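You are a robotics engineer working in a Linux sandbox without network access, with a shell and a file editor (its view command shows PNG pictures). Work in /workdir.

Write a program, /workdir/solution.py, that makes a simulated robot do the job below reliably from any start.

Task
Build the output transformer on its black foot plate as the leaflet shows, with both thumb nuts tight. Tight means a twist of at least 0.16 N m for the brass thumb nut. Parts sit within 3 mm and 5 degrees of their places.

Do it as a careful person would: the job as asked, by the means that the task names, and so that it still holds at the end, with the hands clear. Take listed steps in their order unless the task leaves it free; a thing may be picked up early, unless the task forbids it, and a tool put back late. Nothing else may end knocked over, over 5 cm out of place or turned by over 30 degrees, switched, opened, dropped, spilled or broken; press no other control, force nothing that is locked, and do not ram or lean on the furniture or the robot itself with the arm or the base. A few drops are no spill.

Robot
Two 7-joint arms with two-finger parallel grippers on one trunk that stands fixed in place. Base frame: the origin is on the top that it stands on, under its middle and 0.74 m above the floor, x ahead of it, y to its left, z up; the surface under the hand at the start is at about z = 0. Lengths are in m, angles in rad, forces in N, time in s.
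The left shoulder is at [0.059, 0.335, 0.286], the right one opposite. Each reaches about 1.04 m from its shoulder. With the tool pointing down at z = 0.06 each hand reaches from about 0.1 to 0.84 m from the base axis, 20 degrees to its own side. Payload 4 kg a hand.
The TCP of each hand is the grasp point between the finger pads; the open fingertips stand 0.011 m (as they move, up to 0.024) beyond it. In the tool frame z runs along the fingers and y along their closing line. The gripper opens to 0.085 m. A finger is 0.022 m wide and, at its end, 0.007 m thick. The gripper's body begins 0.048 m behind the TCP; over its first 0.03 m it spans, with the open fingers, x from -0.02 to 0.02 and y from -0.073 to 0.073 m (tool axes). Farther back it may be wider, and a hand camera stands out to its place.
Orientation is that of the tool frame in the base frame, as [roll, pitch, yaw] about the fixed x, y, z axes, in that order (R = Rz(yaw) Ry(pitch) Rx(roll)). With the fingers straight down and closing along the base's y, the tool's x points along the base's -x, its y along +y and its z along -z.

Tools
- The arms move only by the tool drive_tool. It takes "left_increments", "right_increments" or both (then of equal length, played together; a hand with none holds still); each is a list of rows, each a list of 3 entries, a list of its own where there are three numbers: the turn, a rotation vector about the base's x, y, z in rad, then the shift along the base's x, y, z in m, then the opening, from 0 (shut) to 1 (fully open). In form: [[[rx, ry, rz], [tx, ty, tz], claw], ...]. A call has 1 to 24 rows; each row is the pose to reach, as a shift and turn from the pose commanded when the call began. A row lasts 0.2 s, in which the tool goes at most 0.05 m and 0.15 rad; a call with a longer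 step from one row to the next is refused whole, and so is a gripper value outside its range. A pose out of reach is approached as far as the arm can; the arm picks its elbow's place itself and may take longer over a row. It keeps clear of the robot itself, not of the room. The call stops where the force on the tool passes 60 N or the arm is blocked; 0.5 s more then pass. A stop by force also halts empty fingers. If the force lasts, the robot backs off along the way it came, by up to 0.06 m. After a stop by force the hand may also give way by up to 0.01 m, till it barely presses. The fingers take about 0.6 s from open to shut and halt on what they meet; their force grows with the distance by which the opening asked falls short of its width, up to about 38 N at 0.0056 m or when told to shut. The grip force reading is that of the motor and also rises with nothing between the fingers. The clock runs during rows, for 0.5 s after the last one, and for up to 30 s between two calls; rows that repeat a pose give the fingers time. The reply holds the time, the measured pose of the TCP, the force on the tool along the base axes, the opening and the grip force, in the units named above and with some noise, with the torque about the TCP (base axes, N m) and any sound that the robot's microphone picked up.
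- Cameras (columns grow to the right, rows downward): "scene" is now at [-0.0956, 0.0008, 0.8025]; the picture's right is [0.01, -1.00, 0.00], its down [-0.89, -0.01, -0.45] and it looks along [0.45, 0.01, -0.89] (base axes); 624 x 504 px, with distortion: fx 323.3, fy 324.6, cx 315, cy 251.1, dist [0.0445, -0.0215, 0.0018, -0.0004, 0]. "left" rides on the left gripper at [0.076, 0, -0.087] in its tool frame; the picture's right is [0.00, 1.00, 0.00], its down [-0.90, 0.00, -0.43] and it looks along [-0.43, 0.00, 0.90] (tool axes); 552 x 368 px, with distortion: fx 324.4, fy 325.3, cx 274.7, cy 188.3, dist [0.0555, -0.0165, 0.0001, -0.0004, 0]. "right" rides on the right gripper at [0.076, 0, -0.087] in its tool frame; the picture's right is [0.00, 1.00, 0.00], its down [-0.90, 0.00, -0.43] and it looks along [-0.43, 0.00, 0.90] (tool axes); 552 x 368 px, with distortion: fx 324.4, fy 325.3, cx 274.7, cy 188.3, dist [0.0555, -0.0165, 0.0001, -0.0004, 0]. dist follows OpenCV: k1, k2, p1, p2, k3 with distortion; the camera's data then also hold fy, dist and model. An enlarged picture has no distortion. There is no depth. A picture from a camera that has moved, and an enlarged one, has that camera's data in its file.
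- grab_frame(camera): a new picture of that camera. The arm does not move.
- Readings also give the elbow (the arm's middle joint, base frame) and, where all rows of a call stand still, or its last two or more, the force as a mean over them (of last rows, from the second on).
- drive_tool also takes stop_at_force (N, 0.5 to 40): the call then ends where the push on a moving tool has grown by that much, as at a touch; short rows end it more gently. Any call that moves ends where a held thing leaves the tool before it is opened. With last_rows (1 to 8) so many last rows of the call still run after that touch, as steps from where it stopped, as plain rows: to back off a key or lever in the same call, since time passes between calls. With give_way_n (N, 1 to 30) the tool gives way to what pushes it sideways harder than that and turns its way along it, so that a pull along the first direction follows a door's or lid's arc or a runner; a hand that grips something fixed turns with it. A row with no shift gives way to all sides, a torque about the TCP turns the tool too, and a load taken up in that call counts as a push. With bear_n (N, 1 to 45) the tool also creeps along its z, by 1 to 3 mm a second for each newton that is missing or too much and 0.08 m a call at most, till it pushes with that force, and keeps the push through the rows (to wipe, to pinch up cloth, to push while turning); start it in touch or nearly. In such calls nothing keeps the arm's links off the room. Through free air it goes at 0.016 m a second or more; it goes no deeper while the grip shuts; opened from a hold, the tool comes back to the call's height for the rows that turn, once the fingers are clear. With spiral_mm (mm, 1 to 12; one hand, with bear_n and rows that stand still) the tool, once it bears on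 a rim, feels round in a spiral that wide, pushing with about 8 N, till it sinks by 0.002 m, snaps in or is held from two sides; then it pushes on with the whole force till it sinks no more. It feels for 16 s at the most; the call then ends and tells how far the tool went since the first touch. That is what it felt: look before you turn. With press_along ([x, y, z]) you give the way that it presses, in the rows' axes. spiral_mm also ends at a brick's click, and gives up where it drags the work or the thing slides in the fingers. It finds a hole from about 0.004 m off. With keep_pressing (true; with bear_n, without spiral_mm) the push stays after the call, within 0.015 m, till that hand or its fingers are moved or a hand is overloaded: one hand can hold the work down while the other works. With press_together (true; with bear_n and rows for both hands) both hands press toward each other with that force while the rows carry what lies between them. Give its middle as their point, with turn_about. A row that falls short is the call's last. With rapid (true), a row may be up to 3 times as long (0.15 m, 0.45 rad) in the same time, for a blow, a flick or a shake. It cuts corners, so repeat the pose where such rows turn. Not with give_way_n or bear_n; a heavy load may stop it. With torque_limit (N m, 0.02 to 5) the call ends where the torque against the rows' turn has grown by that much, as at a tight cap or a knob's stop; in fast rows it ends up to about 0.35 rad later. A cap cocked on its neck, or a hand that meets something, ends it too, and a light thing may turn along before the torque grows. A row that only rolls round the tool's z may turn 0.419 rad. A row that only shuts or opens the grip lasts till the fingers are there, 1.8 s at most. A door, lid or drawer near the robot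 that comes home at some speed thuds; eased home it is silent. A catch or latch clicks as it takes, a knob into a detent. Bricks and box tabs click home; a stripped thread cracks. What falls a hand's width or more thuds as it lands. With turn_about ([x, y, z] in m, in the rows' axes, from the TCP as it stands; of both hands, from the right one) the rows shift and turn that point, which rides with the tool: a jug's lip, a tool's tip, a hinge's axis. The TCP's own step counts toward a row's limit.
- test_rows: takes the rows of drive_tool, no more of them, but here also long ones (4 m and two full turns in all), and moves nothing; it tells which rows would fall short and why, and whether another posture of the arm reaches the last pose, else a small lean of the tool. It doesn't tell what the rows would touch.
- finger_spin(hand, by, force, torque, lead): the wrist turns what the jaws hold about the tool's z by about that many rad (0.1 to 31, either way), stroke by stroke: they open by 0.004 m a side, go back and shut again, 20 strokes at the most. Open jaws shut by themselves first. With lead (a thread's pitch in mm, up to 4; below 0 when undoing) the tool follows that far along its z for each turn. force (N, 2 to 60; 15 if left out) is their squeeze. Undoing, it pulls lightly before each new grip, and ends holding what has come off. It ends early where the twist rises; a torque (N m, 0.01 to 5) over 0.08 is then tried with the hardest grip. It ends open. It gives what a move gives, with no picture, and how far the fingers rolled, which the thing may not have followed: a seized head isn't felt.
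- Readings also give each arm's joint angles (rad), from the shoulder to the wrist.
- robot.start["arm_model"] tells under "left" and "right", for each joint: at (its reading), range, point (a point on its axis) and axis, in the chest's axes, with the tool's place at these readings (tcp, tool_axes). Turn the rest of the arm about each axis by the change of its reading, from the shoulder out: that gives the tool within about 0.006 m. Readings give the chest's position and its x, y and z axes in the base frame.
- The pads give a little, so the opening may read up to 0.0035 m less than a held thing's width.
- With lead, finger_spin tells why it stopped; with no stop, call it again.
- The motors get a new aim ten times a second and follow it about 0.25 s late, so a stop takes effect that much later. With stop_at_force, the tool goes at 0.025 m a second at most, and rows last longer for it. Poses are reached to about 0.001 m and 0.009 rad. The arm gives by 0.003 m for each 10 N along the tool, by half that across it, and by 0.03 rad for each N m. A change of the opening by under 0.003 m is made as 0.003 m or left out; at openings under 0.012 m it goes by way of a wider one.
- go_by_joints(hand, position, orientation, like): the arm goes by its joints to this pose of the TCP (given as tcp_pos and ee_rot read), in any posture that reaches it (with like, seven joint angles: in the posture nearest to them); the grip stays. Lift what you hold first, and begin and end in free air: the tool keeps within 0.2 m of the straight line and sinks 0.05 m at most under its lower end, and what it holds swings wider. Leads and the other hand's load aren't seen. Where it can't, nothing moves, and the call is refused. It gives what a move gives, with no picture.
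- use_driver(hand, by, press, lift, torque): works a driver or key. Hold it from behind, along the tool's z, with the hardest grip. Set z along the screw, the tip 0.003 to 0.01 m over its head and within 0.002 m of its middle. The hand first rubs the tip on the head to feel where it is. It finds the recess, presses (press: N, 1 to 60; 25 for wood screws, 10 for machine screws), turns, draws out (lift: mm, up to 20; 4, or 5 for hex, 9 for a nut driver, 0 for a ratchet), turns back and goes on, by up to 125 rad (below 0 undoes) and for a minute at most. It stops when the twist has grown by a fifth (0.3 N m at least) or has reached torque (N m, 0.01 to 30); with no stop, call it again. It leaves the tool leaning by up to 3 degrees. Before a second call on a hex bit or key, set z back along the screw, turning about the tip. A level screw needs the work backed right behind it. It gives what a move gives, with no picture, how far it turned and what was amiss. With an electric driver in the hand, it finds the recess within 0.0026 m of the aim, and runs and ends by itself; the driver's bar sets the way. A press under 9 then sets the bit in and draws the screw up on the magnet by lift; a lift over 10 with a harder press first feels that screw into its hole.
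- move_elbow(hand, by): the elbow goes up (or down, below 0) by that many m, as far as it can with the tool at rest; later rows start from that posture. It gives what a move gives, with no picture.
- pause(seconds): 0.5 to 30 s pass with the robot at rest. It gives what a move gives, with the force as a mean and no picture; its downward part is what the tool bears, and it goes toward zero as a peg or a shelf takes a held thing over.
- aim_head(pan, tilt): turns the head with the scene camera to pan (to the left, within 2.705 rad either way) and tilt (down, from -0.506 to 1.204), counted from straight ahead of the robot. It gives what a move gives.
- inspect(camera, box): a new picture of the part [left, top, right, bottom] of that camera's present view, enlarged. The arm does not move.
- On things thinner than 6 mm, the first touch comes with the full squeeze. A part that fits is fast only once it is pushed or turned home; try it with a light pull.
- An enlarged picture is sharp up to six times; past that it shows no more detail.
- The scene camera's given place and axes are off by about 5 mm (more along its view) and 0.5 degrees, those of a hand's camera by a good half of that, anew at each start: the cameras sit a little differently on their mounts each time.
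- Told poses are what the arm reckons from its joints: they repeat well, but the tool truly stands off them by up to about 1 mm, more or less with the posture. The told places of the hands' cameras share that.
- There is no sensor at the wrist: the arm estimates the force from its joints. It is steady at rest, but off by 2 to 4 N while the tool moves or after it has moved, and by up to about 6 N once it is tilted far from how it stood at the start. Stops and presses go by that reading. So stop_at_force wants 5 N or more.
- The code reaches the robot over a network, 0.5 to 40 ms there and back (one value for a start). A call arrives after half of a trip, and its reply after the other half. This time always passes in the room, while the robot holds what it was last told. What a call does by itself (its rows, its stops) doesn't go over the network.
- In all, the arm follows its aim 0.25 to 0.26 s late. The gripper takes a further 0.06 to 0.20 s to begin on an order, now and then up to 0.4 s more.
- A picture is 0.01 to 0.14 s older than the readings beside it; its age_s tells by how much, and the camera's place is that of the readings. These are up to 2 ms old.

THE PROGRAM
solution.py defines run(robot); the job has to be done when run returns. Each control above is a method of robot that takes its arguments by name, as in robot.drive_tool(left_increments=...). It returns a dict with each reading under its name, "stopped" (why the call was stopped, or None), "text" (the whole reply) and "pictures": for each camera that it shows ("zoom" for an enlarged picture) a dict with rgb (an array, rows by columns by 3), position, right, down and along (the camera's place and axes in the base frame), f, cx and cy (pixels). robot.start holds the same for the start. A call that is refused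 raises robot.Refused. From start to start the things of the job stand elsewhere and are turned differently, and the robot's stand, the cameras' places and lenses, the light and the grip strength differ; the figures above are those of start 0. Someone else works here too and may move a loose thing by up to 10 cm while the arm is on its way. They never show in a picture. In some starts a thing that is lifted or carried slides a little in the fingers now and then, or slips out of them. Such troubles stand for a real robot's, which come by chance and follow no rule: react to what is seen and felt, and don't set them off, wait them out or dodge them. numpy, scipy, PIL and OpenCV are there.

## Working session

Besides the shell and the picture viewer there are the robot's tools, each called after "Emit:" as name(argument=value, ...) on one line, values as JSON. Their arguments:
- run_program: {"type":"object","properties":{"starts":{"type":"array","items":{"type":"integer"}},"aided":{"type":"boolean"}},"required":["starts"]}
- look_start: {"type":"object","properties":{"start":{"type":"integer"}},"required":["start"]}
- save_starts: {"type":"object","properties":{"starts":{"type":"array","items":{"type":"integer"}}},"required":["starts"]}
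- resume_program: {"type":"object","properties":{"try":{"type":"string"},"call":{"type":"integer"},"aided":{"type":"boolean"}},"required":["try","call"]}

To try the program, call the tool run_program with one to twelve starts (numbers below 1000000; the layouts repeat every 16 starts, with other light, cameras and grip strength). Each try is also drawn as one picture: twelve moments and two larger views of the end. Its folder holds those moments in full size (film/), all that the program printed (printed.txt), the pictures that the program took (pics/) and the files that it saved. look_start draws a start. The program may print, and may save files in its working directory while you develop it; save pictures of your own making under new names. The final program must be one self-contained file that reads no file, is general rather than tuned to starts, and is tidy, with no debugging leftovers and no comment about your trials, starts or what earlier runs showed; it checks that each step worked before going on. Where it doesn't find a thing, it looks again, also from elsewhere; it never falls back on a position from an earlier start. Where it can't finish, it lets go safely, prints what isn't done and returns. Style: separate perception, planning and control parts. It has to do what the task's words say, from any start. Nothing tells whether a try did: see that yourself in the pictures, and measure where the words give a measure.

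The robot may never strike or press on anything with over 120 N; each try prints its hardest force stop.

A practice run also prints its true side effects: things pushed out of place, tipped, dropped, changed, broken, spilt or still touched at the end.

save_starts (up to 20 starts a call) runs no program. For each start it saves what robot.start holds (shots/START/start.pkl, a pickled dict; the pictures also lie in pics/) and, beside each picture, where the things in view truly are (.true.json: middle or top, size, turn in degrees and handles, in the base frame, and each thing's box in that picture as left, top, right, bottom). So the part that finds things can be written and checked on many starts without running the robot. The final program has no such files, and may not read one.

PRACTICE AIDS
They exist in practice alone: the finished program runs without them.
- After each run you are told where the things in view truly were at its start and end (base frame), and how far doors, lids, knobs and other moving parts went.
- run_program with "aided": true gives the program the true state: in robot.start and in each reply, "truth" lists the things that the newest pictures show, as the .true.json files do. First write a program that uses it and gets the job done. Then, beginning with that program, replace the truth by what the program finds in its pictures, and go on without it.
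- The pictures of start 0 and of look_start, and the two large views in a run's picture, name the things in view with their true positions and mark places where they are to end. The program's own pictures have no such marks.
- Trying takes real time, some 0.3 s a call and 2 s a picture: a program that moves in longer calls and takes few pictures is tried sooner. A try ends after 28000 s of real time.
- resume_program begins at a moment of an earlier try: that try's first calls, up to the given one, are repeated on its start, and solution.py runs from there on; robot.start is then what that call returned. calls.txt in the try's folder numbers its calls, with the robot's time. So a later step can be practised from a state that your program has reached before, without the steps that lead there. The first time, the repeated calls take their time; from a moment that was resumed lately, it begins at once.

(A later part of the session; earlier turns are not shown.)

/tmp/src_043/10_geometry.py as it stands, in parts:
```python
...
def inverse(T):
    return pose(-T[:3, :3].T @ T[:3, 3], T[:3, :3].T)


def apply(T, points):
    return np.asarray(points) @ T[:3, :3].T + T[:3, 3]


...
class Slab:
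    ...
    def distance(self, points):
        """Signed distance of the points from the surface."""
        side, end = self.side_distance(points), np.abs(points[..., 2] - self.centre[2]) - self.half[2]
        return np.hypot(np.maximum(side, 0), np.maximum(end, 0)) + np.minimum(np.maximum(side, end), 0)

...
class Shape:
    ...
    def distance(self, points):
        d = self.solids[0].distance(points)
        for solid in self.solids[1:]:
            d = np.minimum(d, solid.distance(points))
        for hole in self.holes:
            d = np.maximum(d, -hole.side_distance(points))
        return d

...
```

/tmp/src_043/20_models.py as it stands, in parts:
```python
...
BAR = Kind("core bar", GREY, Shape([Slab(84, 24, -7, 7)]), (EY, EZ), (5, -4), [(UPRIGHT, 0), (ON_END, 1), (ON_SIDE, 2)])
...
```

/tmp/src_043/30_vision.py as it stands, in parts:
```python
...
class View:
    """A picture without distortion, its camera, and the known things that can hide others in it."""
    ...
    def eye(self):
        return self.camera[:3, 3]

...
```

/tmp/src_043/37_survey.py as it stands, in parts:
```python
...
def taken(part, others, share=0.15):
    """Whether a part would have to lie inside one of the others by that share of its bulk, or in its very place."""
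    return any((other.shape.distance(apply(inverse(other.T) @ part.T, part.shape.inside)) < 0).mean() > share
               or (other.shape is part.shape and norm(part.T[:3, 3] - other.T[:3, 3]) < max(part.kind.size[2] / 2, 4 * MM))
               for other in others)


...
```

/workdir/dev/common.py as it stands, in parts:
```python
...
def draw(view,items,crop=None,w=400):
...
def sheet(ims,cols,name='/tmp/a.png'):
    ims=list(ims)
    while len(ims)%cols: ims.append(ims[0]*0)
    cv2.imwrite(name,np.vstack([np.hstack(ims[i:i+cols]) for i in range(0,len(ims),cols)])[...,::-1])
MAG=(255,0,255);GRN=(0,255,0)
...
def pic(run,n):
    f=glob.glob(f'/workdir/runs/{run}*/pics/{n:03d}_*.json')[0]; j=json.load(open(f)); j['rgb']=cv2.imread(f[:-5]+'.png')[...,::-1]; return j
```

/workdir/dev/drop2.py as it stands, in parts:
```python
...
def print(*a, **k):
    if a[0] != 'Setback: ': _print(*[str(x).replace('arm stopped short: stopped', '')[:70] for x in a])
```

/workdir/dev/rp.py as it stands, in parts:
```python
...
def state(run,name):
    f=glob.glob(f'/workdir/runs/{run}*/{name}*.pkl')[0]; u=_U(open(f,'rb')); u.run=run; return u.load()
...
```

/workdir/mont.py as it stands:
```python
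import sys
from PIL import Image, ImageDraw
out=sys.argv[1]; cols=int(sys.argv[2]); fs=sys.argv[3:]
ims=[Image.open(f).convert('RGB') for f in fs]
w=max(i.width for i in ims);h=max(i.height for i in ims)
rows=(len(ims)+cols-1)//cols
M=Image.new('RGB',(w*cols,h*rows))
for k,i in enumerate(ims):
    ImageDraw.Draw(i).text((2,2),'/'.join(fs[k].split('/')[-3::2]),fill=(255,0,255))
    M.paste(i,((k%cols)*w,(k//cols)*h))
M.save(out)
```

```bash
cd /workdir && head -50 runs/044_start54/log.txt | cut -c1-220; echo; cat runs/044_start54/calls.txt | sed -n 400,425p | cut -c1-200; cat src/20_models.py
```

```text
 575.0 STEP 7 core bar 404
 577.5    refine #0 q0.69 at [359.77  95.81   0.1 ] moved [-0.37 -0.23  0.21  2.38 -0.13  2.21] 0.2s
 577.5    forgot []
 577.5    pick_out (0, 0.88) 9 3.2s [] missing ['core bar']
 577.5    pick_out (1, 0.82) 9 7.8s [] missing ['core bar']
 595.7    pick_out (0, 0.88) 4 2.8s [('core bar', [628.0, 498.0, 9.0], 9)] missing []
 595.7    pick_out (1, 0.82) 4 0.1s [] missing []
 595.7    plan core bar 1 None 0.0s
 595.7    plan core bar 40 None 0.1s
 595.7    plan core bar 40 None 0.1s
 595.7    plan core bar 1 None 0.0s
 595.7    plan core bar 40 None 0.1s
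 595.7    plan core bar 40 None 0.1s
 595.7    plan core bar 1 None 0.0s
 595.7    plan core bar 40 None 0.1s
 595.7    plan core bar 40 None 0.1s
 595.7 !! SETBACK there is no way to grip the core bar
 595.7 Setback: there is no way to grip the core bar
 601.2 STEP 7 core bar 422
 601.2    plan core bar 1 None 0.0s
 601.2    plan core bar 40 None 0.1s
 601.2    plan core bar 40 None 0.1s
 601.2    plan core bar 1 None 0.0s
 601.2    plan core bar 40 None 0.1s
 601.2    plan core bar 40 None 0.1s
 601.2    plan core bar 1 None 0.0s
 601.2    plan core bar 40 None 0.1s
 601.2    plan core bar 40 None 0.1s
 601.2 !! SETBACK there is no way to grip the core bar
 601.2 Setback: there is no way to grip the core bar
 603.7 STEP 7 core bar 423
 603.7    plan core bar 1 None 0.0s
 603.7    plan core bar 40 None 0.1s
 603.7    plan core bar 40 None 0.1s
 603.7    plan core bar 1 None 0.0s
 603.7    plan core bar 40 None 0.1s
 603.7    plan core bar 40 None 0.1s
 603.7    plan core bar 1 None 0.0s
 603.7    plan core bar 40 None 0.1s
 603.7    plan core bar 40 None 0.1s
 603.7 !! SETBACK there is no way to grip the core bar
 603.7 Setback: there is no way to grip the core bar
 606.2 STEP 7 core bar 424
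 606.2    plan core bar 1 None 0.0s
 606.2    plan core bar 40 None 0.1s
 606.2    plan core bar 40 None 0.1s
 606.2    plan core bar 1 None 0.0s
 606.2    plan core bar 40 None 0.1s
 606.2    plan core bar 40 None 0.1s
 606.2    plan core bar 1 None 0.0s

400 570.9 s drive_tool
401 572.4 s pause
402 573.6 s drive_tool
403 574.3 s drive_tool
404 575.0 s drive_tool
405 577.5 s go_by_joints
406 577.5 s grab_frame
407 577.6 s inspect
408 577.6 s inspect
409 577.7 s inspect
410 577.8 s inspect
411 577.8 s inspect
412 577.9 s inspect
413 577.9 s inspect
414 578.0 s inspect
415 578.0 s inspect
416 594.4 s go_by_joints
417 595.7 s drive_tool
418 595.7 s inspect
419 595.8 s inspect
420 595.9 s inspect
421 595.9 s inspect
422 601.2 s drive_tool
423 603.7 s drive_tool
424 606.2 s drive_tool
425 608.7 s drive_tool


# ======================================================================================
# Models of the kit, the bench and the hand (slabs and depths in mm)
# ======================================================================================

STUD_X = 58
STUD_TOP = 118
PINS_X = range(-35, 36, 14)
PITCH = 1.0 * MM
LIP_HEIGHT = 6 * MM
BOARD_TOP = 9

# The foot plate's frame lies on the table under its middle, x along the line of the studs.
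FOOT = Shape(
    [Slab(150, 70, 9, 15)]
    + [Slab(94.8, 5, 15, 20, y=s * 14.9) for s in SIDES] + [Slab(5, 24.8, 15, 20, x=s * 44.9) for s in SIDES]
    + [Slab(126, 13, 9, 15, y=s * 41.5, outlined=False) for s in SIDES]
    + [Slab(13, 46, 9, 15, x=s * 81.5, outlined=False) for s in SIDES]
    + [cylinder(11, 15, 20, x=s * STUD_X, outlined=False) for s in SIDES]
    + [cylinder(5.85, 20, STUD_TOP - 2, x=s * STUD_X, rims=()) for s in SIDES]
    + [cylinder(3.9, STUD_TOP - 2, STUD_TOP, x=s * STUD_X, rims=(1,)) for s in SIDES], step=2.5)

# The kit board's frame lies on the table under its middle, x to the right and y away from the robot.
BOARD = Shape([Slab(620, 280, 0, BOARD_TOP)], step=8)
BOARD_BULK = Shape([Slab(619, 279, 0, BOARD_TOP - 1.5, outlined=False)], step=100)
FOOT_POCKET = pose([0, -60 * MM, 0])
BEYOND_MAT = Shape([Slab(76, 76, 0, 20, x=-415, y=-110), cylinder(36, 0, 66, x=-415, y=-110),
                    Slab(600, 1200, 0, 135, x=-785), Slab(270, 1200, 0, 45, x=520)], step=20)
WALL = Shape([Slab(400, 3000, 0, 2000, x=860, outlined=False)], step=500)

# A leaflet lies on a wedge; its frame is in the middle of its lower edge, y up along the sheet.
LEAFLET = Shape([Slab(426, 301, -2, 0, y=150.5), Slab(426, 200, -50, -2, y=130, outlined=False),
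                 Slab(426, 100, -100, -50, y=100, outlined=False)], step=10)
LEAFLET_LEAN, LEAFLET_FOOT = 1.04, 3 * MM
TABLE = Shape([Slab(3000, 3000, -100, 0, outlined=False)], step=500)
MAST_FOOT = Shape([Slab(140, 52, 0, 110, x=2), cylinder(104, 0, 20)], step=10)
MAST = Shape([*MAST_FOOT.solids, Slab(70, 50, 110, 650, x=-10)], step=10)
ARM_FOOT = Shape([cylinder(94, 0, 290)], step=10)
ARM_BASE = Shape([*ARM_FOOT.solids, cylinder(130, 220, 350)], step=10)

UPRIGHT, ON_END, ON_SIDE, INVERTED = np.eye(3), rot(EY * math.pi / 2), rot(EX * math.pi / 2), rot(EX * math.pi)

# Colours as log(red / green), log(green / blue) and how far they may stray with the light.
GREY, RED, YELLOW, BROWN = (0.03, 0.1, 0.27), (0.95, 0.15, 0.45), (0.25, 1.1, 0.5), (0.44, 0.3, 0.28)


class Kind:
    """A sort of part. Its frame lies in its middle, x along its length and z up as it is built in.

    closings: the axes along which the jaws can close on it
    depths:   the most and the least that the fingertips may reach past its middle
    rests:    the ways it can lie, each with the number of quarter turns that then stand it upright
    lean:     how far the tool may lean while it is built in
    clarity:  the share of its edges that a good picture shows
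    marks:    of a plate, what tells one of its faces from the other
    """

    def __init__(self, name, colour, shape, closings, depths, rests,
                 lean=0.3, two_faced=True, turned=False, clarity=0.9, marks=None):
        self.name, self.colour, self.shape, self.closings, self.rests = name, colour, shape, closings, rests
        self.depths = np.linspace(*depths, min(7, 1 + round((depths[0] - depths[1]) / 1.5))) * MM
        self.lean, self.turned, self.clarity, self.marks = lean, turned, clarity, marks
        self.size = shape.high - shape.low
        spins = [rot(EZ * a) for a in np.radians(np.arange(0, 360, 15 if turned else 180))]
        faces = [UPRIGHT, INVERTED] if two_faced else [UPRIGHT]
        self.symmetries = [pose(rotation=spin @ face) for face in faces for spin in spins]

    def turns_left(self, T):
        """How many quarter turns a part that lies like this is from upright."""
        ups = np.array([S[:3, :3].T @ T[2, :3] for S in self.symmetries])
        return max(self.rests, key=lambda rest: (ups @ rest[0][2]).max())[1]

    def rolls(self, T):
        """Whether a part that lies like this is a round one on its side."""
        return self.turned and abs(T[2, 2]) < 0.5

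    def nearest(self, T, other):
        """Of the poses that look the same as T, the one most like another."""
        alike = max((T @ S for S in self.symmetries), key=lambda P: np.trace(P[:3, :3].T @ other[:3, :3]))
        return pose(T[:3, 3], swing(other[:3, 2], alike[:3, 2]) @ other[:3, :3]) if self.turned else alike

    def squared(self, rotation, normal=EZ):
        """The nearest orientation in which it lies flat against a surface with that normal."""
        up = normal @ rotation
        axis = np.eye(3)[np.abs(up).argmax()]
        if self.turned and not axis[2]:
            axis = unit(up * [1, 1, 0])
        return swing(rotation @ axis * np.sign(axis @ up), normal) @ rotation

    def height(self, rotation):
        """How high its middle lies over a level surface."""
        return float(-(self.shape.skin @ rotation[2]).min())


BOBBIN = Shape([Slab(54, 48, 4, 5.5, 5), Slab(52, 46, -4, 4, 5, outlined=False), Slab(54, 48, -5.5, -4, 5)],
               [Slab(29.2, 25.2, -5.5, 5.5)])
STUD_HOLES = [cylinder(6.9, -2, 2, x=s * STUD_X) for s in SIDES]
INNER_LIPS = Shape([Slab(80, 33.5, -8, -2, outlined=False)], [Slab(90, 26.5, -8, -2, rims=(-1,))])
PIN_HEADS = Shape([cylinder(4.2, 7.6, 8, x=x, rims=(1,)) for x in PINS_X], step=1.5)

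CORE = Kind("core", GREY,
            Shape([Slab(84, 24, -28, -14), Slab(28, 24, -14, 28)] + [Slab(14, 24, -14, 28, x=s * 35) for s in SIDES]),
            (EY, EZ), (4, -14), [(UPRIGHT, 0), (ON_END, 1), (ON_SIDE, 2), (INVERTED, 2)], two_faced=False)
WASHER = Kind("washer", GREY, Shape([Slab(54, 48, -1, 1, 5)], [Slab(29.2, 25.2, -1, 1)]),
              (EY, EX), (5, -0.6), [(UPRIGHT, 0)], clarity=0.84)
RED_COIL, YELLOW_COIL = (Kind(name, colour, BOBBIN, (EY, EX), (4, -2), [(UPRIGHT, 0), (ON_END, 1), (ON_SIDE, 1)], clarity=0.75)
                         for name, colour in (("red coil", RED), ("yellow coil", YELLOW)))
BAR = Kind("core bar", GREY, Shape([Slab(84, 24, -7, 7)]), (EY, EZ), (5, -4), [(UPRIGHT, 0), (ON_END, 1), (ON_SIDE, 2)])
CLAMP = Kind("clamp", GREY,
             Shape([Slab(140, 34, -2, 2, 3)], STUD_HOLES, 2.5, ribs=[Slab(80, 3.5, -8, -2, y=s * 15, rims=(-1,)) for s in SIDES]),
             (EY,), (6.5, 2), [(UPRIGHT, 0)], two_faced=False, clarity=0.85, marks=INNER_LIPS)
SPACER = Kind("spacer", GREY, Shape([cylinder(14, -8, 8)], [cylinder(6.8, -8, 8)], 1.0),
              (EY,), (6, -1.5), [(UPRIGHT, 0), (ON_SIDE, 1)], turned=True)
TERMINAL = Kind("terminal board", BROWN,
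                Shape([Slab(140, 36, -2, 2, 3)] + [cylinder(5, 2, 8, x=x, outlined=False) for x in PINS_X], STUD_HOLES, 2.5),
                (EY,), (7.5, 0.4), [(UPRIGHT, 0)], two_faced=False, marks=PIN_HEADS)
NUT = Kind("thumb nut", YELLOW, Shape([cylinder(23.2, -3, 7), cylinder(14, -7, -3)], [cylinder(6.5, -7, 7)], 1.2, 0.45),
           (EY,), (6, -1.5), [(UPRIGHT, 0), (ON_SIDE, 1), (INVERTED, 2)],
           lean=0.05, two_faced=False, turned=True, clarity=0.8)
NUT_FACE = np.vstack([cylinder(d, 7, 7).rim(1.5 * MM)[0] for d in (12.5, 14, 15.5, 17)])  # plain, unlike its underside
SPIN_DEPTHS = np.array([-1, -2.5]) * MM  # for turning a nut, with the fingertips clear of the terminal pins

# The wooden stands on the kit board: what each is for, its shape and its place.
STANDS = ([(WASHER, Shape([Slab(50, 34, BOARD_TOP, 23)]), pose([0.262, y, 0])) for y in (-0.085, 0, 0.085)]
          + [(kind, Shape([Slab(90, 18, BOARD_TOP, 23)]), pose([x, 0.075, 0])) for kind, x in ((CLAMP, -0.09), (TERMINAL, 0.09))])


class Step:
    """A step of the leaflet: the part, its middle over the foot plate, and the top of what it is slid on to."""

    def __init__(self, kind, height, guide_top, x=0):
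        self.kind = kind
        self.seat = pose([x * MM, 0, height * MM])
        self.travel = max(0.0, (guide_top - height) * MM - kind.shape.low[2]) if guide_top else 0.0
        self.tolerance = np.array([1.6, 1.0, 3, 50, 50, 25] if kind is BAR else [2.4, 2.4, 3, 70, 70, 70]) / 1000

    @property
    def landmarks(self):
        """Groups of points to look at when aiming, in the foot plate's frame."""
        if self.kind in (SPACER, NUT):
            return [self.seat[:3, 3] * EX + grid([0], [0], [STUD_TOP - 20, STUD_TOP]) * MM]
        if self.kind in (CLAMP, TERMINAL):
            return [grid([s * STUD_X], [0], [STUD_TOP - 20, STUD_TOP]) * MM for s in SIDES]
        if self.kind is CORE:
            return [grid([-STUD_X, STUD_X], [-25, 25], [15, 20]) * MM]
        if self.kind is BAR:
            return [grid([-STUD_X, STUD_X], [-15, 15], [60, STUD_TOP]) * MM]
        return [grid([-42, 42], [-12, 12], [50, 71]) * MM]

    def admits(self, seat, T):
        """Whether a part at the pose T counts as being in its seat."""
        off = inverse(seat) @ self.kind.nearest(T, seat)
        return bool((np.abs(difference(off, np.eye(4))) < self.tolerance).all())


STEPS = [Step(CORE, 43, 20),
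         Step(WASHER, 30.1, 71), Step(RED_COIL, 36.9, 71),
         Step(WASHER, 43.5, 71), Step(YELLOW_COIL, 50.2, 71),
         Step(WASHER, 56.8, 71), Step(RED_COIL, 63.5, 71),
         Step(BAR, 78, None), Step(CLAMP, 87, STUD_TOP),
         *(Step(SPACER, 97, STUD_TOP, s * STUD_X) for s in SIDES),
         Step(TERMINAL, 107, STUD_TOP),
         *(Step(NUT, 116, STUD_TOP, s * STUD_X) for s in SIDES)]

FULL_OPENING = 0.085
PAD_WIDTH = 22 * MM
PAD_GIVE = 2 * MM  # a held part's edges that sink into the pads can't be seen
PALM = Shape([Slab(40, 146, -95, -47), cylinder(76, -140, -93), Slab(24, 40, -122, -79, x=-42),
              Slab(37, 32, -116, -79, x=80), Slab(125, 90, -175, -138, 20, x=18)], step=6)


def fingertip(opening):
    """How far the fingertips stand beyond the TCP: they swing on an arc as they close."""
    return (24.6 - 55 * (1 - math.sqrt(1 - ((opening / MM / 2 - 4.5) / 57.15) ** 2))) * MM


@functools.cache
def _fingers(opening_mm):
    half, tip = opening_mm / 2, fingertip(opening_mm * MM) / MM
    slabs = [Slab(PAD_WIDTH / MM, 7, tip - 37.5, tip, y=s * (half + 3.5)) for s in SIDES]
    slabs += [Slab(15, 6, tip - 38, tip - 6, y=s * (half + 10)) for s in SIDES]
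    slabs += [Slab(36, 32, -47, tip - 37.5, y=s * (half + 16)) for s in SIDES]
    return Shape(slabs, step=3)


def fingers(opening):
    return _fingers(round(min(opening, FULL_OPENING) / MM))
```

```bash
cd /workdir && cat dev/common.py | head -60; cat > /tmp/t1.py <<'E'
exec(open('/workdir/dev/rp.py').read())
b=state('044','state_7_422')
w=b.world
for l in w.leaflets: print('leaflet',l.T[:3,3]*1e3,l.T[:3,0],l.T[:3,1])
p=[p for p in w.loose if p.kind is BAR][0]
print(p.T, taken(p,w.leaflets), [apply(inverse(l.T),p.T[:3,3])*1e3 for l in w.leaflets], apply(inverse(w.board.T),p.T[:3,3])*1e3)
print([l.shape.distance(apply(inverse(l.T)@p.T,p.shape.skin)).min() for l in w.leaflets])
E
python /tmp/t1.py; ls runs/044_start54/pics; python dev/mont.py /tmp/a.png 2 $(ls runs/044_start54/pics/*.png | tail -4)
```

```text
import glob,pickle,time,sys
for f in sorted(glob.glob('/workdir/src/*.py')): exec(compile(open(f).read(),f,'exec'))
np.set_printoptions(precision=2,suppress=True,linewidth=190)
RUNS={s:f'/workdir/runs/{"007" if s in(4,8) else "008"}_start{s}' for s in(0,1,3,4,6,7,8,10,11,14)}
def load(s): return pickle.load(open(RUNS[s]+'/log.pkl','rb'))
def draw(view,items,crop=None,w=400):
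    im=np.clip(view.rgb,0,255).astype(np.uint8); allp=[]
    pts=[(outline(view,sh,T)[1],c) for sh,T,c in items]
    x0=y0=0; s=w/im.shape[1]
    if crop and pts and len(pts[0][0]):
        p=pts[0][0]; c=(p.min(0)+p.max(0))/2; r=max((p.max(0)-p.min(0)).max()*crop/2,20); x0,y0=c[0]-r,c[1]-r*.75; s=w/2/r
    im=cv2.warpAffine(im,np.array([[s,0,-x0*s],[0,s,-y0*s]]),(w,int(w*.75)),flags=cv2.INTER_CUBIC)
    for p,c in pts:
        for u in p: cv2.circle(im,tuple(np.round((u-[x0,y0])*s*16).astype(int).tolist()),10,c,-1,cv2.LINE_AA,4)
    return im
def label(im,t,y=12): cv2.putText(im,t,(2,y),0,.42,(0,0,0),3); cv2.putText(im,t,(2,y),0,.42,(255,255,255),1); return im
def sheet(ims,cols,name='/tmp/a.png'):
    ims=list(ims)
    while len(ims)%cols: ims.append(ims[0]*0)
    cv2.imwrite(name,np.vstack([np.hstack(ims[i:i+cols]) for i in range(0,len(ims),cols)])[...,::-1])
MAG=(255,0,255);GRN=(0,255,0)
NAMES = {'brass thumb nut': NUT, 'brown terminal board': TERMINAL, 'ceramic spacer': SPACER, 'core bar': BAR, 'insulating washer': WASHER,
         'red coil': RED_COIL, 'yellow coil': YELLOW_COIL, 'steel clamp': CLAMP, 'three-legged core': CORE}
def true_parts(d):
    out=[]
    for t in d['truth']:
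        if t['name'] in NAMES:
            k=NAMES[t['name']]; p=np.array(t['centre'])+EZ*{CLAMP:0.003,TERMINAL:-0.003}.get(k,0)
            if not any(k is o[0] and norm(p-o[1][:3,3])<0.004 for o in out): out.append((k,pose(p,rot(EZ*math.radians(t['yaw']))),t.get('tilt',0)))
    return out
import json
def pic(run,n):
    f=glob.glob(f'/workdir/runs/{run}*/pics/{n:03d}_*.json')[0]; j=json.load(open(f)); j['rgb']=cv2.imread(f[:-5]+'.png')[...,::-1]; return j
leaflet [541.3  81.4   5.5] [-0.01 -1.    0.  ] [ 0.52 -0.    0.86]
leaflet [481.52 700.06   5.5 ] [-0.   -1.    0.01] [0.5  0.   0.87]
[[ 1.   -0.   -0.    0.63]
 [ 0.    0.99 -0.15  0.5 ]
 [ 0.    0.15  0.99  0.01]
 [ 0.    0.    0.    1.  ]] False [array([-417.07,   46.61,  -68.17]), array([ 201.86,   75.73, -126.89])] [-401.31  268.54    8.45]
[np.float64(0.19062859380462013), np.float64(-0.012792546681746772)]
443_scene.json
443_scene.png
444_zoom.json
444_zoom.png
445_zoom.json
445_zoom.png
446_zoom.json
446_zoom.png
447_zoom.json
447_zoom.png
448_zoom.json
448_zoom.png
449_zoom.json
449_zoom.png
450_zoom.json
450_zoom.png
451_zoom.json
451_zoom.png
452_zoom.json
452_zoom.png
455_zoom.json
455_zoom.png
456_zoom.json
456_zoom.png
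457_zoom.json
457_zoom.png
458_zoom.json
458_zoom.png
python3.13: can't open file '/workdir/dev/mont.py': [Errno 2] No such file or directory
```

View /tmp/a.png

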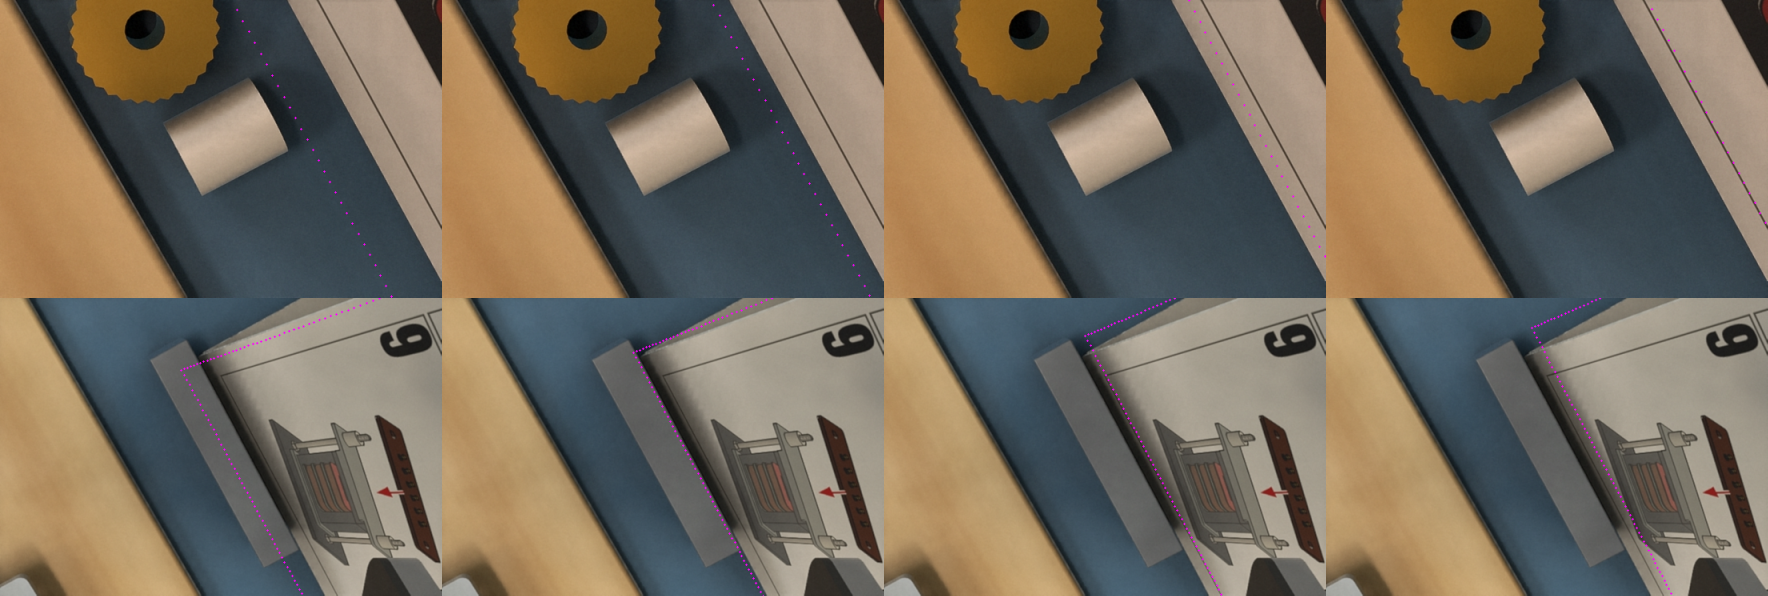

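```bash
cd /workdir && ls; ls dev; cat > /tmp/t1.py <<'E'
exec(open('/workdir/dev/rp.py').read())
b=state('044','state_7_422')
w=b.world
p=[p for p in w.loose if p.kind is BAR][0]
ims=[]
for n in (455,456,457,458):
    v=View(pic('044',n),np.eye(4))
    ims.append(draw(v,[(BAR.shape,p.T,MAG)]+[(l.shape,l.T,GRN) for l in w.leaflets],w=700))
sheet(ims,2)
E
python /tmp/t1.py
```

```text
__pycache__
build.sh
dev
lst.py
mont.py
pics
runs
shots
solution.py
src
start0
aided.py
base0.py
cal.pkl
cal.py
chk.py
common.py
drop.py
drop2.py
ed.py
fits.py
hook.py
laymap.py
m2.py
m3.py
meas.py
mount.py
nut.py
par.sh
res.py
room.py
rp.py
showlog.py
surv.py
sv.py
synth.py
synth2.py
t1.py
t2.py
t3.py
tri.py
x1.py
```

View /tmp/a.png

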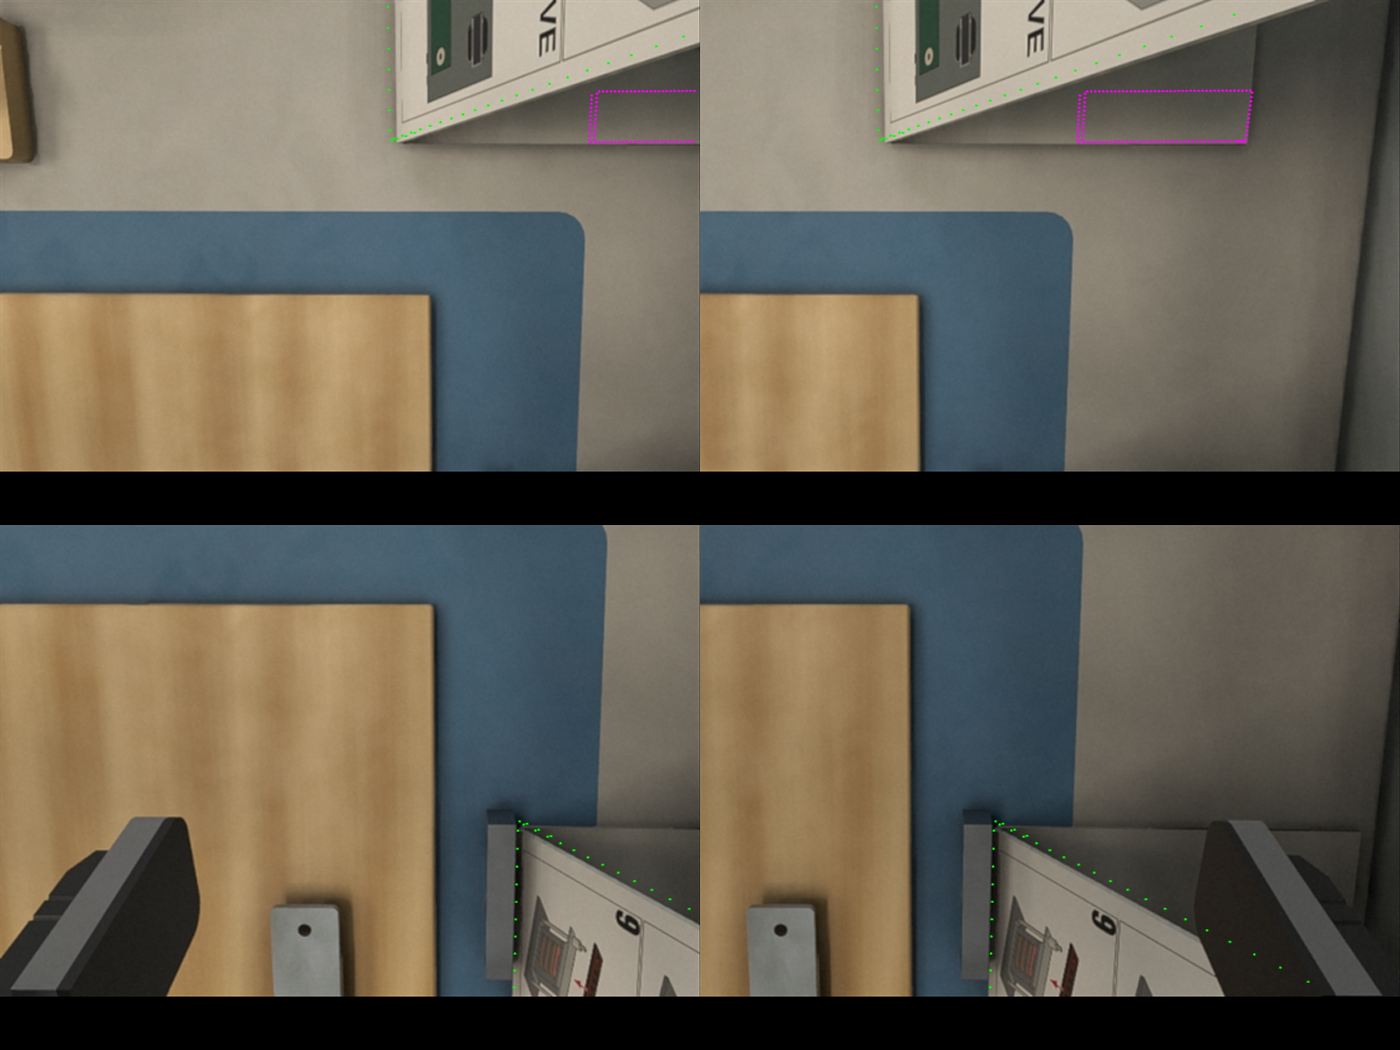

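```bash
cd /workdir && awk '$1>1600' runs/043_start44/log.txt | grep -v "^ *[0-9.]* *\[" | grep -v SPIN | cut -c1-200 | head -150
```

```text
1603.6    follow #77 q0.81 m0.98 at [463.04  74.13   7.  ] moved [-1.27 -0.42  0.   -0.45  2.31  0.  ] 1.0s
1603.6    follow #78 q0.87 m1.09 at [464.    74.34   7.  ] moved [ 0.95  0.2  -0.    0.24 -1.16 -0.  ] 1.3s
1612.6    find_in_hand #79 q0.79 at [ 2.67 -0.33 26.75] moved [-1.7  -0.33  1.24 -3.37 -9.44  3.37] 0.2s
1612.6    plan thumb nut 1 ('right', 'cost 0.12', 'tilt 0', 'yaw 45', 'open 35', array([ 0.  ,  0.  , 25.17])) 0.6s
1620.4 !! SETBACK the right arm stopped short: stopped (right hand): the held thing left the tool; the commanded pose is now the measured one
1620.4 Setback: the right arm stopped short: stopped (right hand): the held thing left the tool; the commanded pose is now the measured one
1621.1 STEP 13 thumb nut 986
1624.8    refine #80 q0.82 at [310.08 194.44  -0.09] moved [ 0.09 -0.04 -0.16  0.93 -0.67  0.55] 0.2s
1624.8    forgot []
1624.8    pick_out (0, 0.88) 9 1.2s [('thumb nut', [319.0, -18.0, 16.0], 180)] missing []
1624.8    pick_out (1, 0.82) 9 0.1s [] missing []
1624.8    plan thumb nut 1 None 0.0s
1624.8    plan thumb nut 40 ('left', 'cost 5.98', 'tilt 53', 'yaw -120', 'open 35', array([-8.  , -0.  , 21.17])) 35.2s
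1669.2    follow #84 q0.78 m0.97 at [318.93 -15.94  16.  ] moved [ 0.41  1.82  0.    2.72  1.3  -0.  ] 0.7s
1669.2    plan thumb nut 1 None 0.0s
1669.2    plan thumb nut 40 ('left', 'cost 5.66', 'tilt 52', 'yaw -120', 'open 35', array([-8.  , -0.  , 21.17])) 21.7s
1693.0    follow #85 q0.76 m0.95 at [319.24 -16.31  16.  ] moved [ 0.3  -0.37  0.    0.85  1.46  0.  ] 0.7s
1693.0    follow #86 q0.77 m0.97 at [319.11 -16.09  16.  ] moved [-0.13  0.22  0.    1.7   1.1  -0.  ] 1.0s
1701.4    find_in_hand #87 q0.73 at [-7.49  0.42 21.69] moved [ 0.83  0.42 -0.1   0.86 -7.39  1.12] 0.4s
1701.4    plan thumb nut 5 ('right', 'cost 8.71', 'tilt 33', 'yaw 53', 'open 35', array([ 0.  ,  0.  , 24.17])) 5.3s
1710.2 !! SETBACK the left arm stopped short: stopped (left hand): the held thing left the tool; the commanded pose is now the measured one
1710.2 Setback: the left arm stopped short: stopped (left hand): the held thing left the tool; the commanded pose is now the measured one
1711.2 STEP 13 thumb nut 1011
1714.6    refine #88 q0.82 at [309.92 194.56   0.14] moved [-0.07  0.08  0.08 -0.3  -0.02 -0.21] 0.2s
1714.6    forgot []
1714.6    pick_out (0, 0.88) 9 12.1s [('thumb nut', [249.0, 38.0, 21.0], 90)] missing []
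1733.0    follow #92 q0.65 m0.81 at [250.87  38.75  20.6 ] moved [ 1.46  1.1   0.01 -0.08  2.39  5.58] 0.7s
1735.1    follow #93 q0.63 m0.79 at [250.76  37.7   20.6 ] moved [-0.12 -1.06  0.    0.06 -2.09 -9.73] 0.7s
1735.1    follow #94 q0.62 m0.78 at [250.77  38.06  20.6 ] moved [ 0.01  0.36  0.   -0.04  1.35  0.42] 1.0s
1735.1    pick_out (1, 0.82) 9 0.1s [] missing []
1735.1    plan thumb nut 1 None 0.0s
1735.1    plan thumb nut 5 ('right', 'cost 6.90', 'tilt 38', 'yaw 2', 'open 35', array([ 0.  , -0.  , 19.67])) 10.4s
1754.8    follow #95 q0.85 m0.61 at [250.98  37.56  20.6 ] moved [ 0.21 -0.5  -0.   -0.05  1.77 -2.53] 0.7s
1754.8    plan thumb nut 1 None 0.0s
1754.8    plan thumb nut 5 ('right', 'cost 6.83', 'tilt 38', 'yaw 2', 'open 35', array([ 0.  , -0.  , 19.67])) 10.4s
1768.1    follow #96 q0.92 m0.60 at [251.23  37.4   20.6 ] moved [ 0.46 -0.66 -0.   -0.03  0.91 -5.54] 0.7s
1768.1 !! SETBACK the thumb nut isn't where it was seen
1768.1 Setback: the thumb nut isn't where it was seen
1769.5 STEP 13 thumb nut 1036
1773.2    refine #97 q0.82 at [310.09 194.44  -0.09] moved [ 0.1  -0.05 -0.15  0.54 -0.34  0.38] 0.2s
1773.2    forgot []
1773.2    pick_out (0, 0.88) 9 7.2s [('thumb nut', [249.0, 38.0, 21.0], 90)] missing []
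1773.2    pick_out (1, 0.82) 9 0.1s [] missing []
1773.2    plan thumb nut 1 None 0.0s
1773.2    plan thumb nut 5 ('right', 'cost 6.90', 'tilt 37', 'yaw 2', 'open 35', array([ 0.  , -0.  , 19.67])) 9.8s
1794.9    follow #101 q0.85 m0.61 at [251.33  37.41  20.6 ] moved [ 1.96 -0.22  0.01 -0.08  2.94 -5.31] 0.7s
1794.9    plan thumb nut 1 None 0.0s
1794.9    plan thumb nut 5 ('right', 'cost 6.83', 'tilt 37', 'yaw 2', 'open 35', array([ 0.  , -0.  , 19.67])) 10.0s
1807.8    follow #102 q0.90 m0.62 at [251.16  37.99  20.6 ] moved [ 1.79  0.37  0.01 -0.07  2.51 -5.81] 0.7s
1807.8 !! SETBACK the thumb nut isn't where it was seen
1807.8 Setback: the thumb nut isn't where it was seen
1809.2 STEP 13 thumb nut 1054
1812.8    refine #103 q0.80 at [309.81 194.58   0.53] moved [-0.19  0.09  0.46 -1.67  2.   -1.16] 0.2s
1812.8    forgot []
1812.8    pick_out (0, 0.88) 9 7.1s [('thumb nut', [249.0, 37.0, 21.0], 90)] missing []
1812.8    pick_out (1, 0.82) 9 0.1s [] missing []
1812.8    plan thumb nut 1 None 0.0s
1812.8    plan thumb nut 5 ('right', 'cost 6.90', 'tilt 37', 'yaw 2', 'open 35', array([ 0.  ,  0.  , 19.67])) 9.4s
1834.0    follow #107 q0.85 m0.61 at [251.39  37.49  20.6 ] moved [ 2.1   0.07  0.01 -0.09  3.18 -3.67] 0.6s
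1834.0    plan thumb nut 1 None 0.0s
1834.0    plan thumb nut 5 ('right', 'cost 6.83', 'tilt 37', 'yaw 2', 'open 35', array([ 0.  ,  0.  , 19.67])) 9.6s
1846.5    follow #108 q0.90 m0.63 at [251.06  38.09  20.6 ] moved [ 1.77  0.67  0.01 -0.09  3.1  -4.55] 0.7s
1846.5 !! SETBACK the thumb nut isn't where it was seen
1846.5 Setback: the thumb nut isn't where it was seen
1847.9 STEP 13 thumb nut 1072
1851.5    refine #109 q0.81 at [310.18 194.39  -0.36] moved [ 0.19 -0.1  -0.43  1.41 -1.78  0.94] 0.2s
1851.5    forgot []
1851.5    pick_out (0, 0.88) 9 11.7s [('thumb nut', [249.0, 38.0, 21.0], 90)] missing []
1868.2    follow #113 q0.64 m0.80 at [250.98  38.4   20.59] moved [ 1.54  0.76  0.01 -0.03  2.06 17.5 ] 0.7s
1870.3    follow #114 q0.64 m0.80 at [250.98  35.27  25.35] moved [-0.01 -3.14  4.76  0.1  -3.14 -4.01] 0.7s
1870.3    follow #115 q0.65 m0.81 at [250.88  38.29  20.59] moved [-0.1   3.02 -4.76 -0.08  2.5   2.76] 1.0s
1870.3    pick_out (1, 0.82) 9 0.1s [] missing []
1870.3    plan thumb nut 1 None 0.0s
1870.3    plan thumb nut 5 ('right', 'cost 6.90', 'tilt 38', 'yaw 2', 'open 35', array([ 0.  , -0.  , 19.67])) 10.1s
1889.0    follow #116 q0.84 m0.62 at [251.29  37.36  20.59] moved [ 0.41 -0.93  0.   -0.04  1.2  -4.39] 0.7s
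1889.0    plan thumb nut 1 None 0.0s
1889.0    plan thumb nut 5 ('right', 'cost 6.83', 'tilt 38', 'yaw 2', 'open 35', array([ 0.  , -0.  , 19.67])) 10.0s
1902.0    follow #117 q0.91 m0.64 at [250.81  37.93  20.59] moved [-0.07 -0.36  0.   -0.05  1.23 -9.8 ] 0.7s
1902.0 !! SETBACK the thumb nut isn't where it was seen
1902.0 Setback: the thumb nut isn't where it was seen
1903.4 STEP 13 thumb nut 1097
1907.0    refine #118 q0.82 at [310.   194.5    0.03] moved [ 0.01  0.02 -0.03 -0.16  0.06 -0.02] 0.2s
1907.0    forgot []
1907.0    pick_out (0, 0.88) 9 7.3s [('thumb nut', [249.0, 38.0, 21.0], 90)] missing []
1907.0    pick_out (1, 0.82) 9 0.1s [] missing []
1907.0    plan thumb nut 1 None 0.0s
1907.0    plan thumb nut 5 ('left', 'cost 6.09', 'tilt 45', 'yaw -178', 'open 35', array([ 0.  ,  0.  , 21.17])) 9.3s
1929.2    follow #122 q0.60 m0.75 at [251.51  37.75  20.6 ] moved [ 2.13  0.08  0.01 -0.01  0.45 -3.57] 0.7s
1929.2    plan thumb nut 1 None 0.0s
1929.2    plan thumb nut 5 ('left', 'cost 7.03', 'tilt 38', 'yaw 1', 'open 35', array([ 0.  ,  0.  , 19.67])) 5.3s
1947.2    follow #123 q0.91 m0.57 at [252.07  38.18  20.6 ] moved [ 0.56  0.43 -0.   -0.03  1.36 -1.27] 0.7s
1947.2    refine #124 q0.91 at [252.18  38.18  21.95] moved [ 0.67  0.43  1.36 -0.04  1.69 -0.77] 0.0s
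1947.2    refine #125 q0.76 at [251.85  38.07  21.87] moved [ 0.34  0.31  1.27 -0.04  1.71 -0.48] 0.1s
1955.0    find_in_hand #127 q0.84 at [ 0.12  0.05 20.95] moved [ 0.45  0.05  1.22  4.86 -2.56  6.38] 0.2s
1955.0    plan thumb nut 1 ('right', 'cost 0.09', 'tilt 0', 'yaw 0', 'open 35', array([ 0.  ,  0.  , 25.17])) 0.2s
1972.9 STEP 13 thumb nut 1128
1972.9    plan thumb nut 1 ('right', 'cost 0.09', 'tilt 0', 'yaw 0', 'open 35', array([ 0.  ,  0.  , 25.17])) 0.2s
1982.2    follow #128 q0.83 m1.04 at [299.23  29.05  16.  ] moved [-0.77 -0.95  0.    1.26  2.76  0.  ] 0.6s
1982.2    plan thumb nut 1 ('right', 'cost 0.03', 'tilt 0', 'yaw 0', 'open 35', array([ 0.  ,  0.  , 25.17])) 0.1s
1984.3    follow #129 q0.85 m1.06 at [299.23  29.21  16.  ] moved [-0.01  0.16 -0.   -0.54 -2.96 -0.  ] 0.6s
1984.3    follow #130 q0.84 m1.05 at [299.26  29.13  16.  ] moved [ 0.03 -0.09  0.    1.15  2.23  0.  ] 0.8s
1992.8    find_in_hand #131 q0.80 at [ 0.25  0.8  25.24] moved [ 0.12  0.8   0.35 -4.06 -0.48 -0.  ] 0.2s
2001.8    find_known #132 q0.85 at [249.47 194.2    1.27] moved [-0.52 -0.21  1.23  0.67 -0.63  0.41] 0.5s
2001.8    find_in_hand #134 q0.83 at [-1.47  0.6  24.75] moved [-1.71 -0.2  -0.48  6.02 -2.57  0.01] 0.2s
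2004.3    find_in_hand #135 q0.77 at [-1.21 -0.04 24.69] moved [  0.26  -0.64  -0.06 -10.19   7.72   0.05] 0.4s
2005.5    find_in_hand #136 q0.82 at [-1.23 -0.11 24.2 ] moved [-0.02 -0.07 -0.49 -0.63 -1.64 -0.01] 0.2s
2006.5    find_in_hand #137 q0.80 at [-1.05 -0.16 24.55] moved [ 0.17 -0.09  0.1  -1.33  1.91  0.02] 0.2s
2007.4    aim [-0.01  0.28 -0.45 -5.22  2.26 -2.07]
2142.0    measure gap 3.20
2142.0    spin 3.0 (20, 0.25) ('', 2.9946594092171024)
2142.0 STEP 14 fasten 1185
2263.4    measure gap 0.50
2263.4    spin 2.6 (20, 0.25) ('', 2.605843883243603)
2389.3    measure gap 0.70
2389.3    spin 2.8 (20, 0.25) ('', 2.799694603929531)
2482.1    measure gap 0.00
2482.1    spin 2.0 (60, 0.45) ('', 1.9997818599496648)
2482.1    tighten sank 0.70 True
2581.5    measure gap 0.30
2581.5    spin 2.0 (60, 0.45) ('', 1.9997818599496648)
2581.5    tighten sank 0.20 True
2677.9    measure gap 0.00
2677.9    spin 2.0 (60, 0.45) ('', 1.9997818599496648)
2677.9    tighten sank 0.00 True
2683.4 real 1557 s, 303 MB
```

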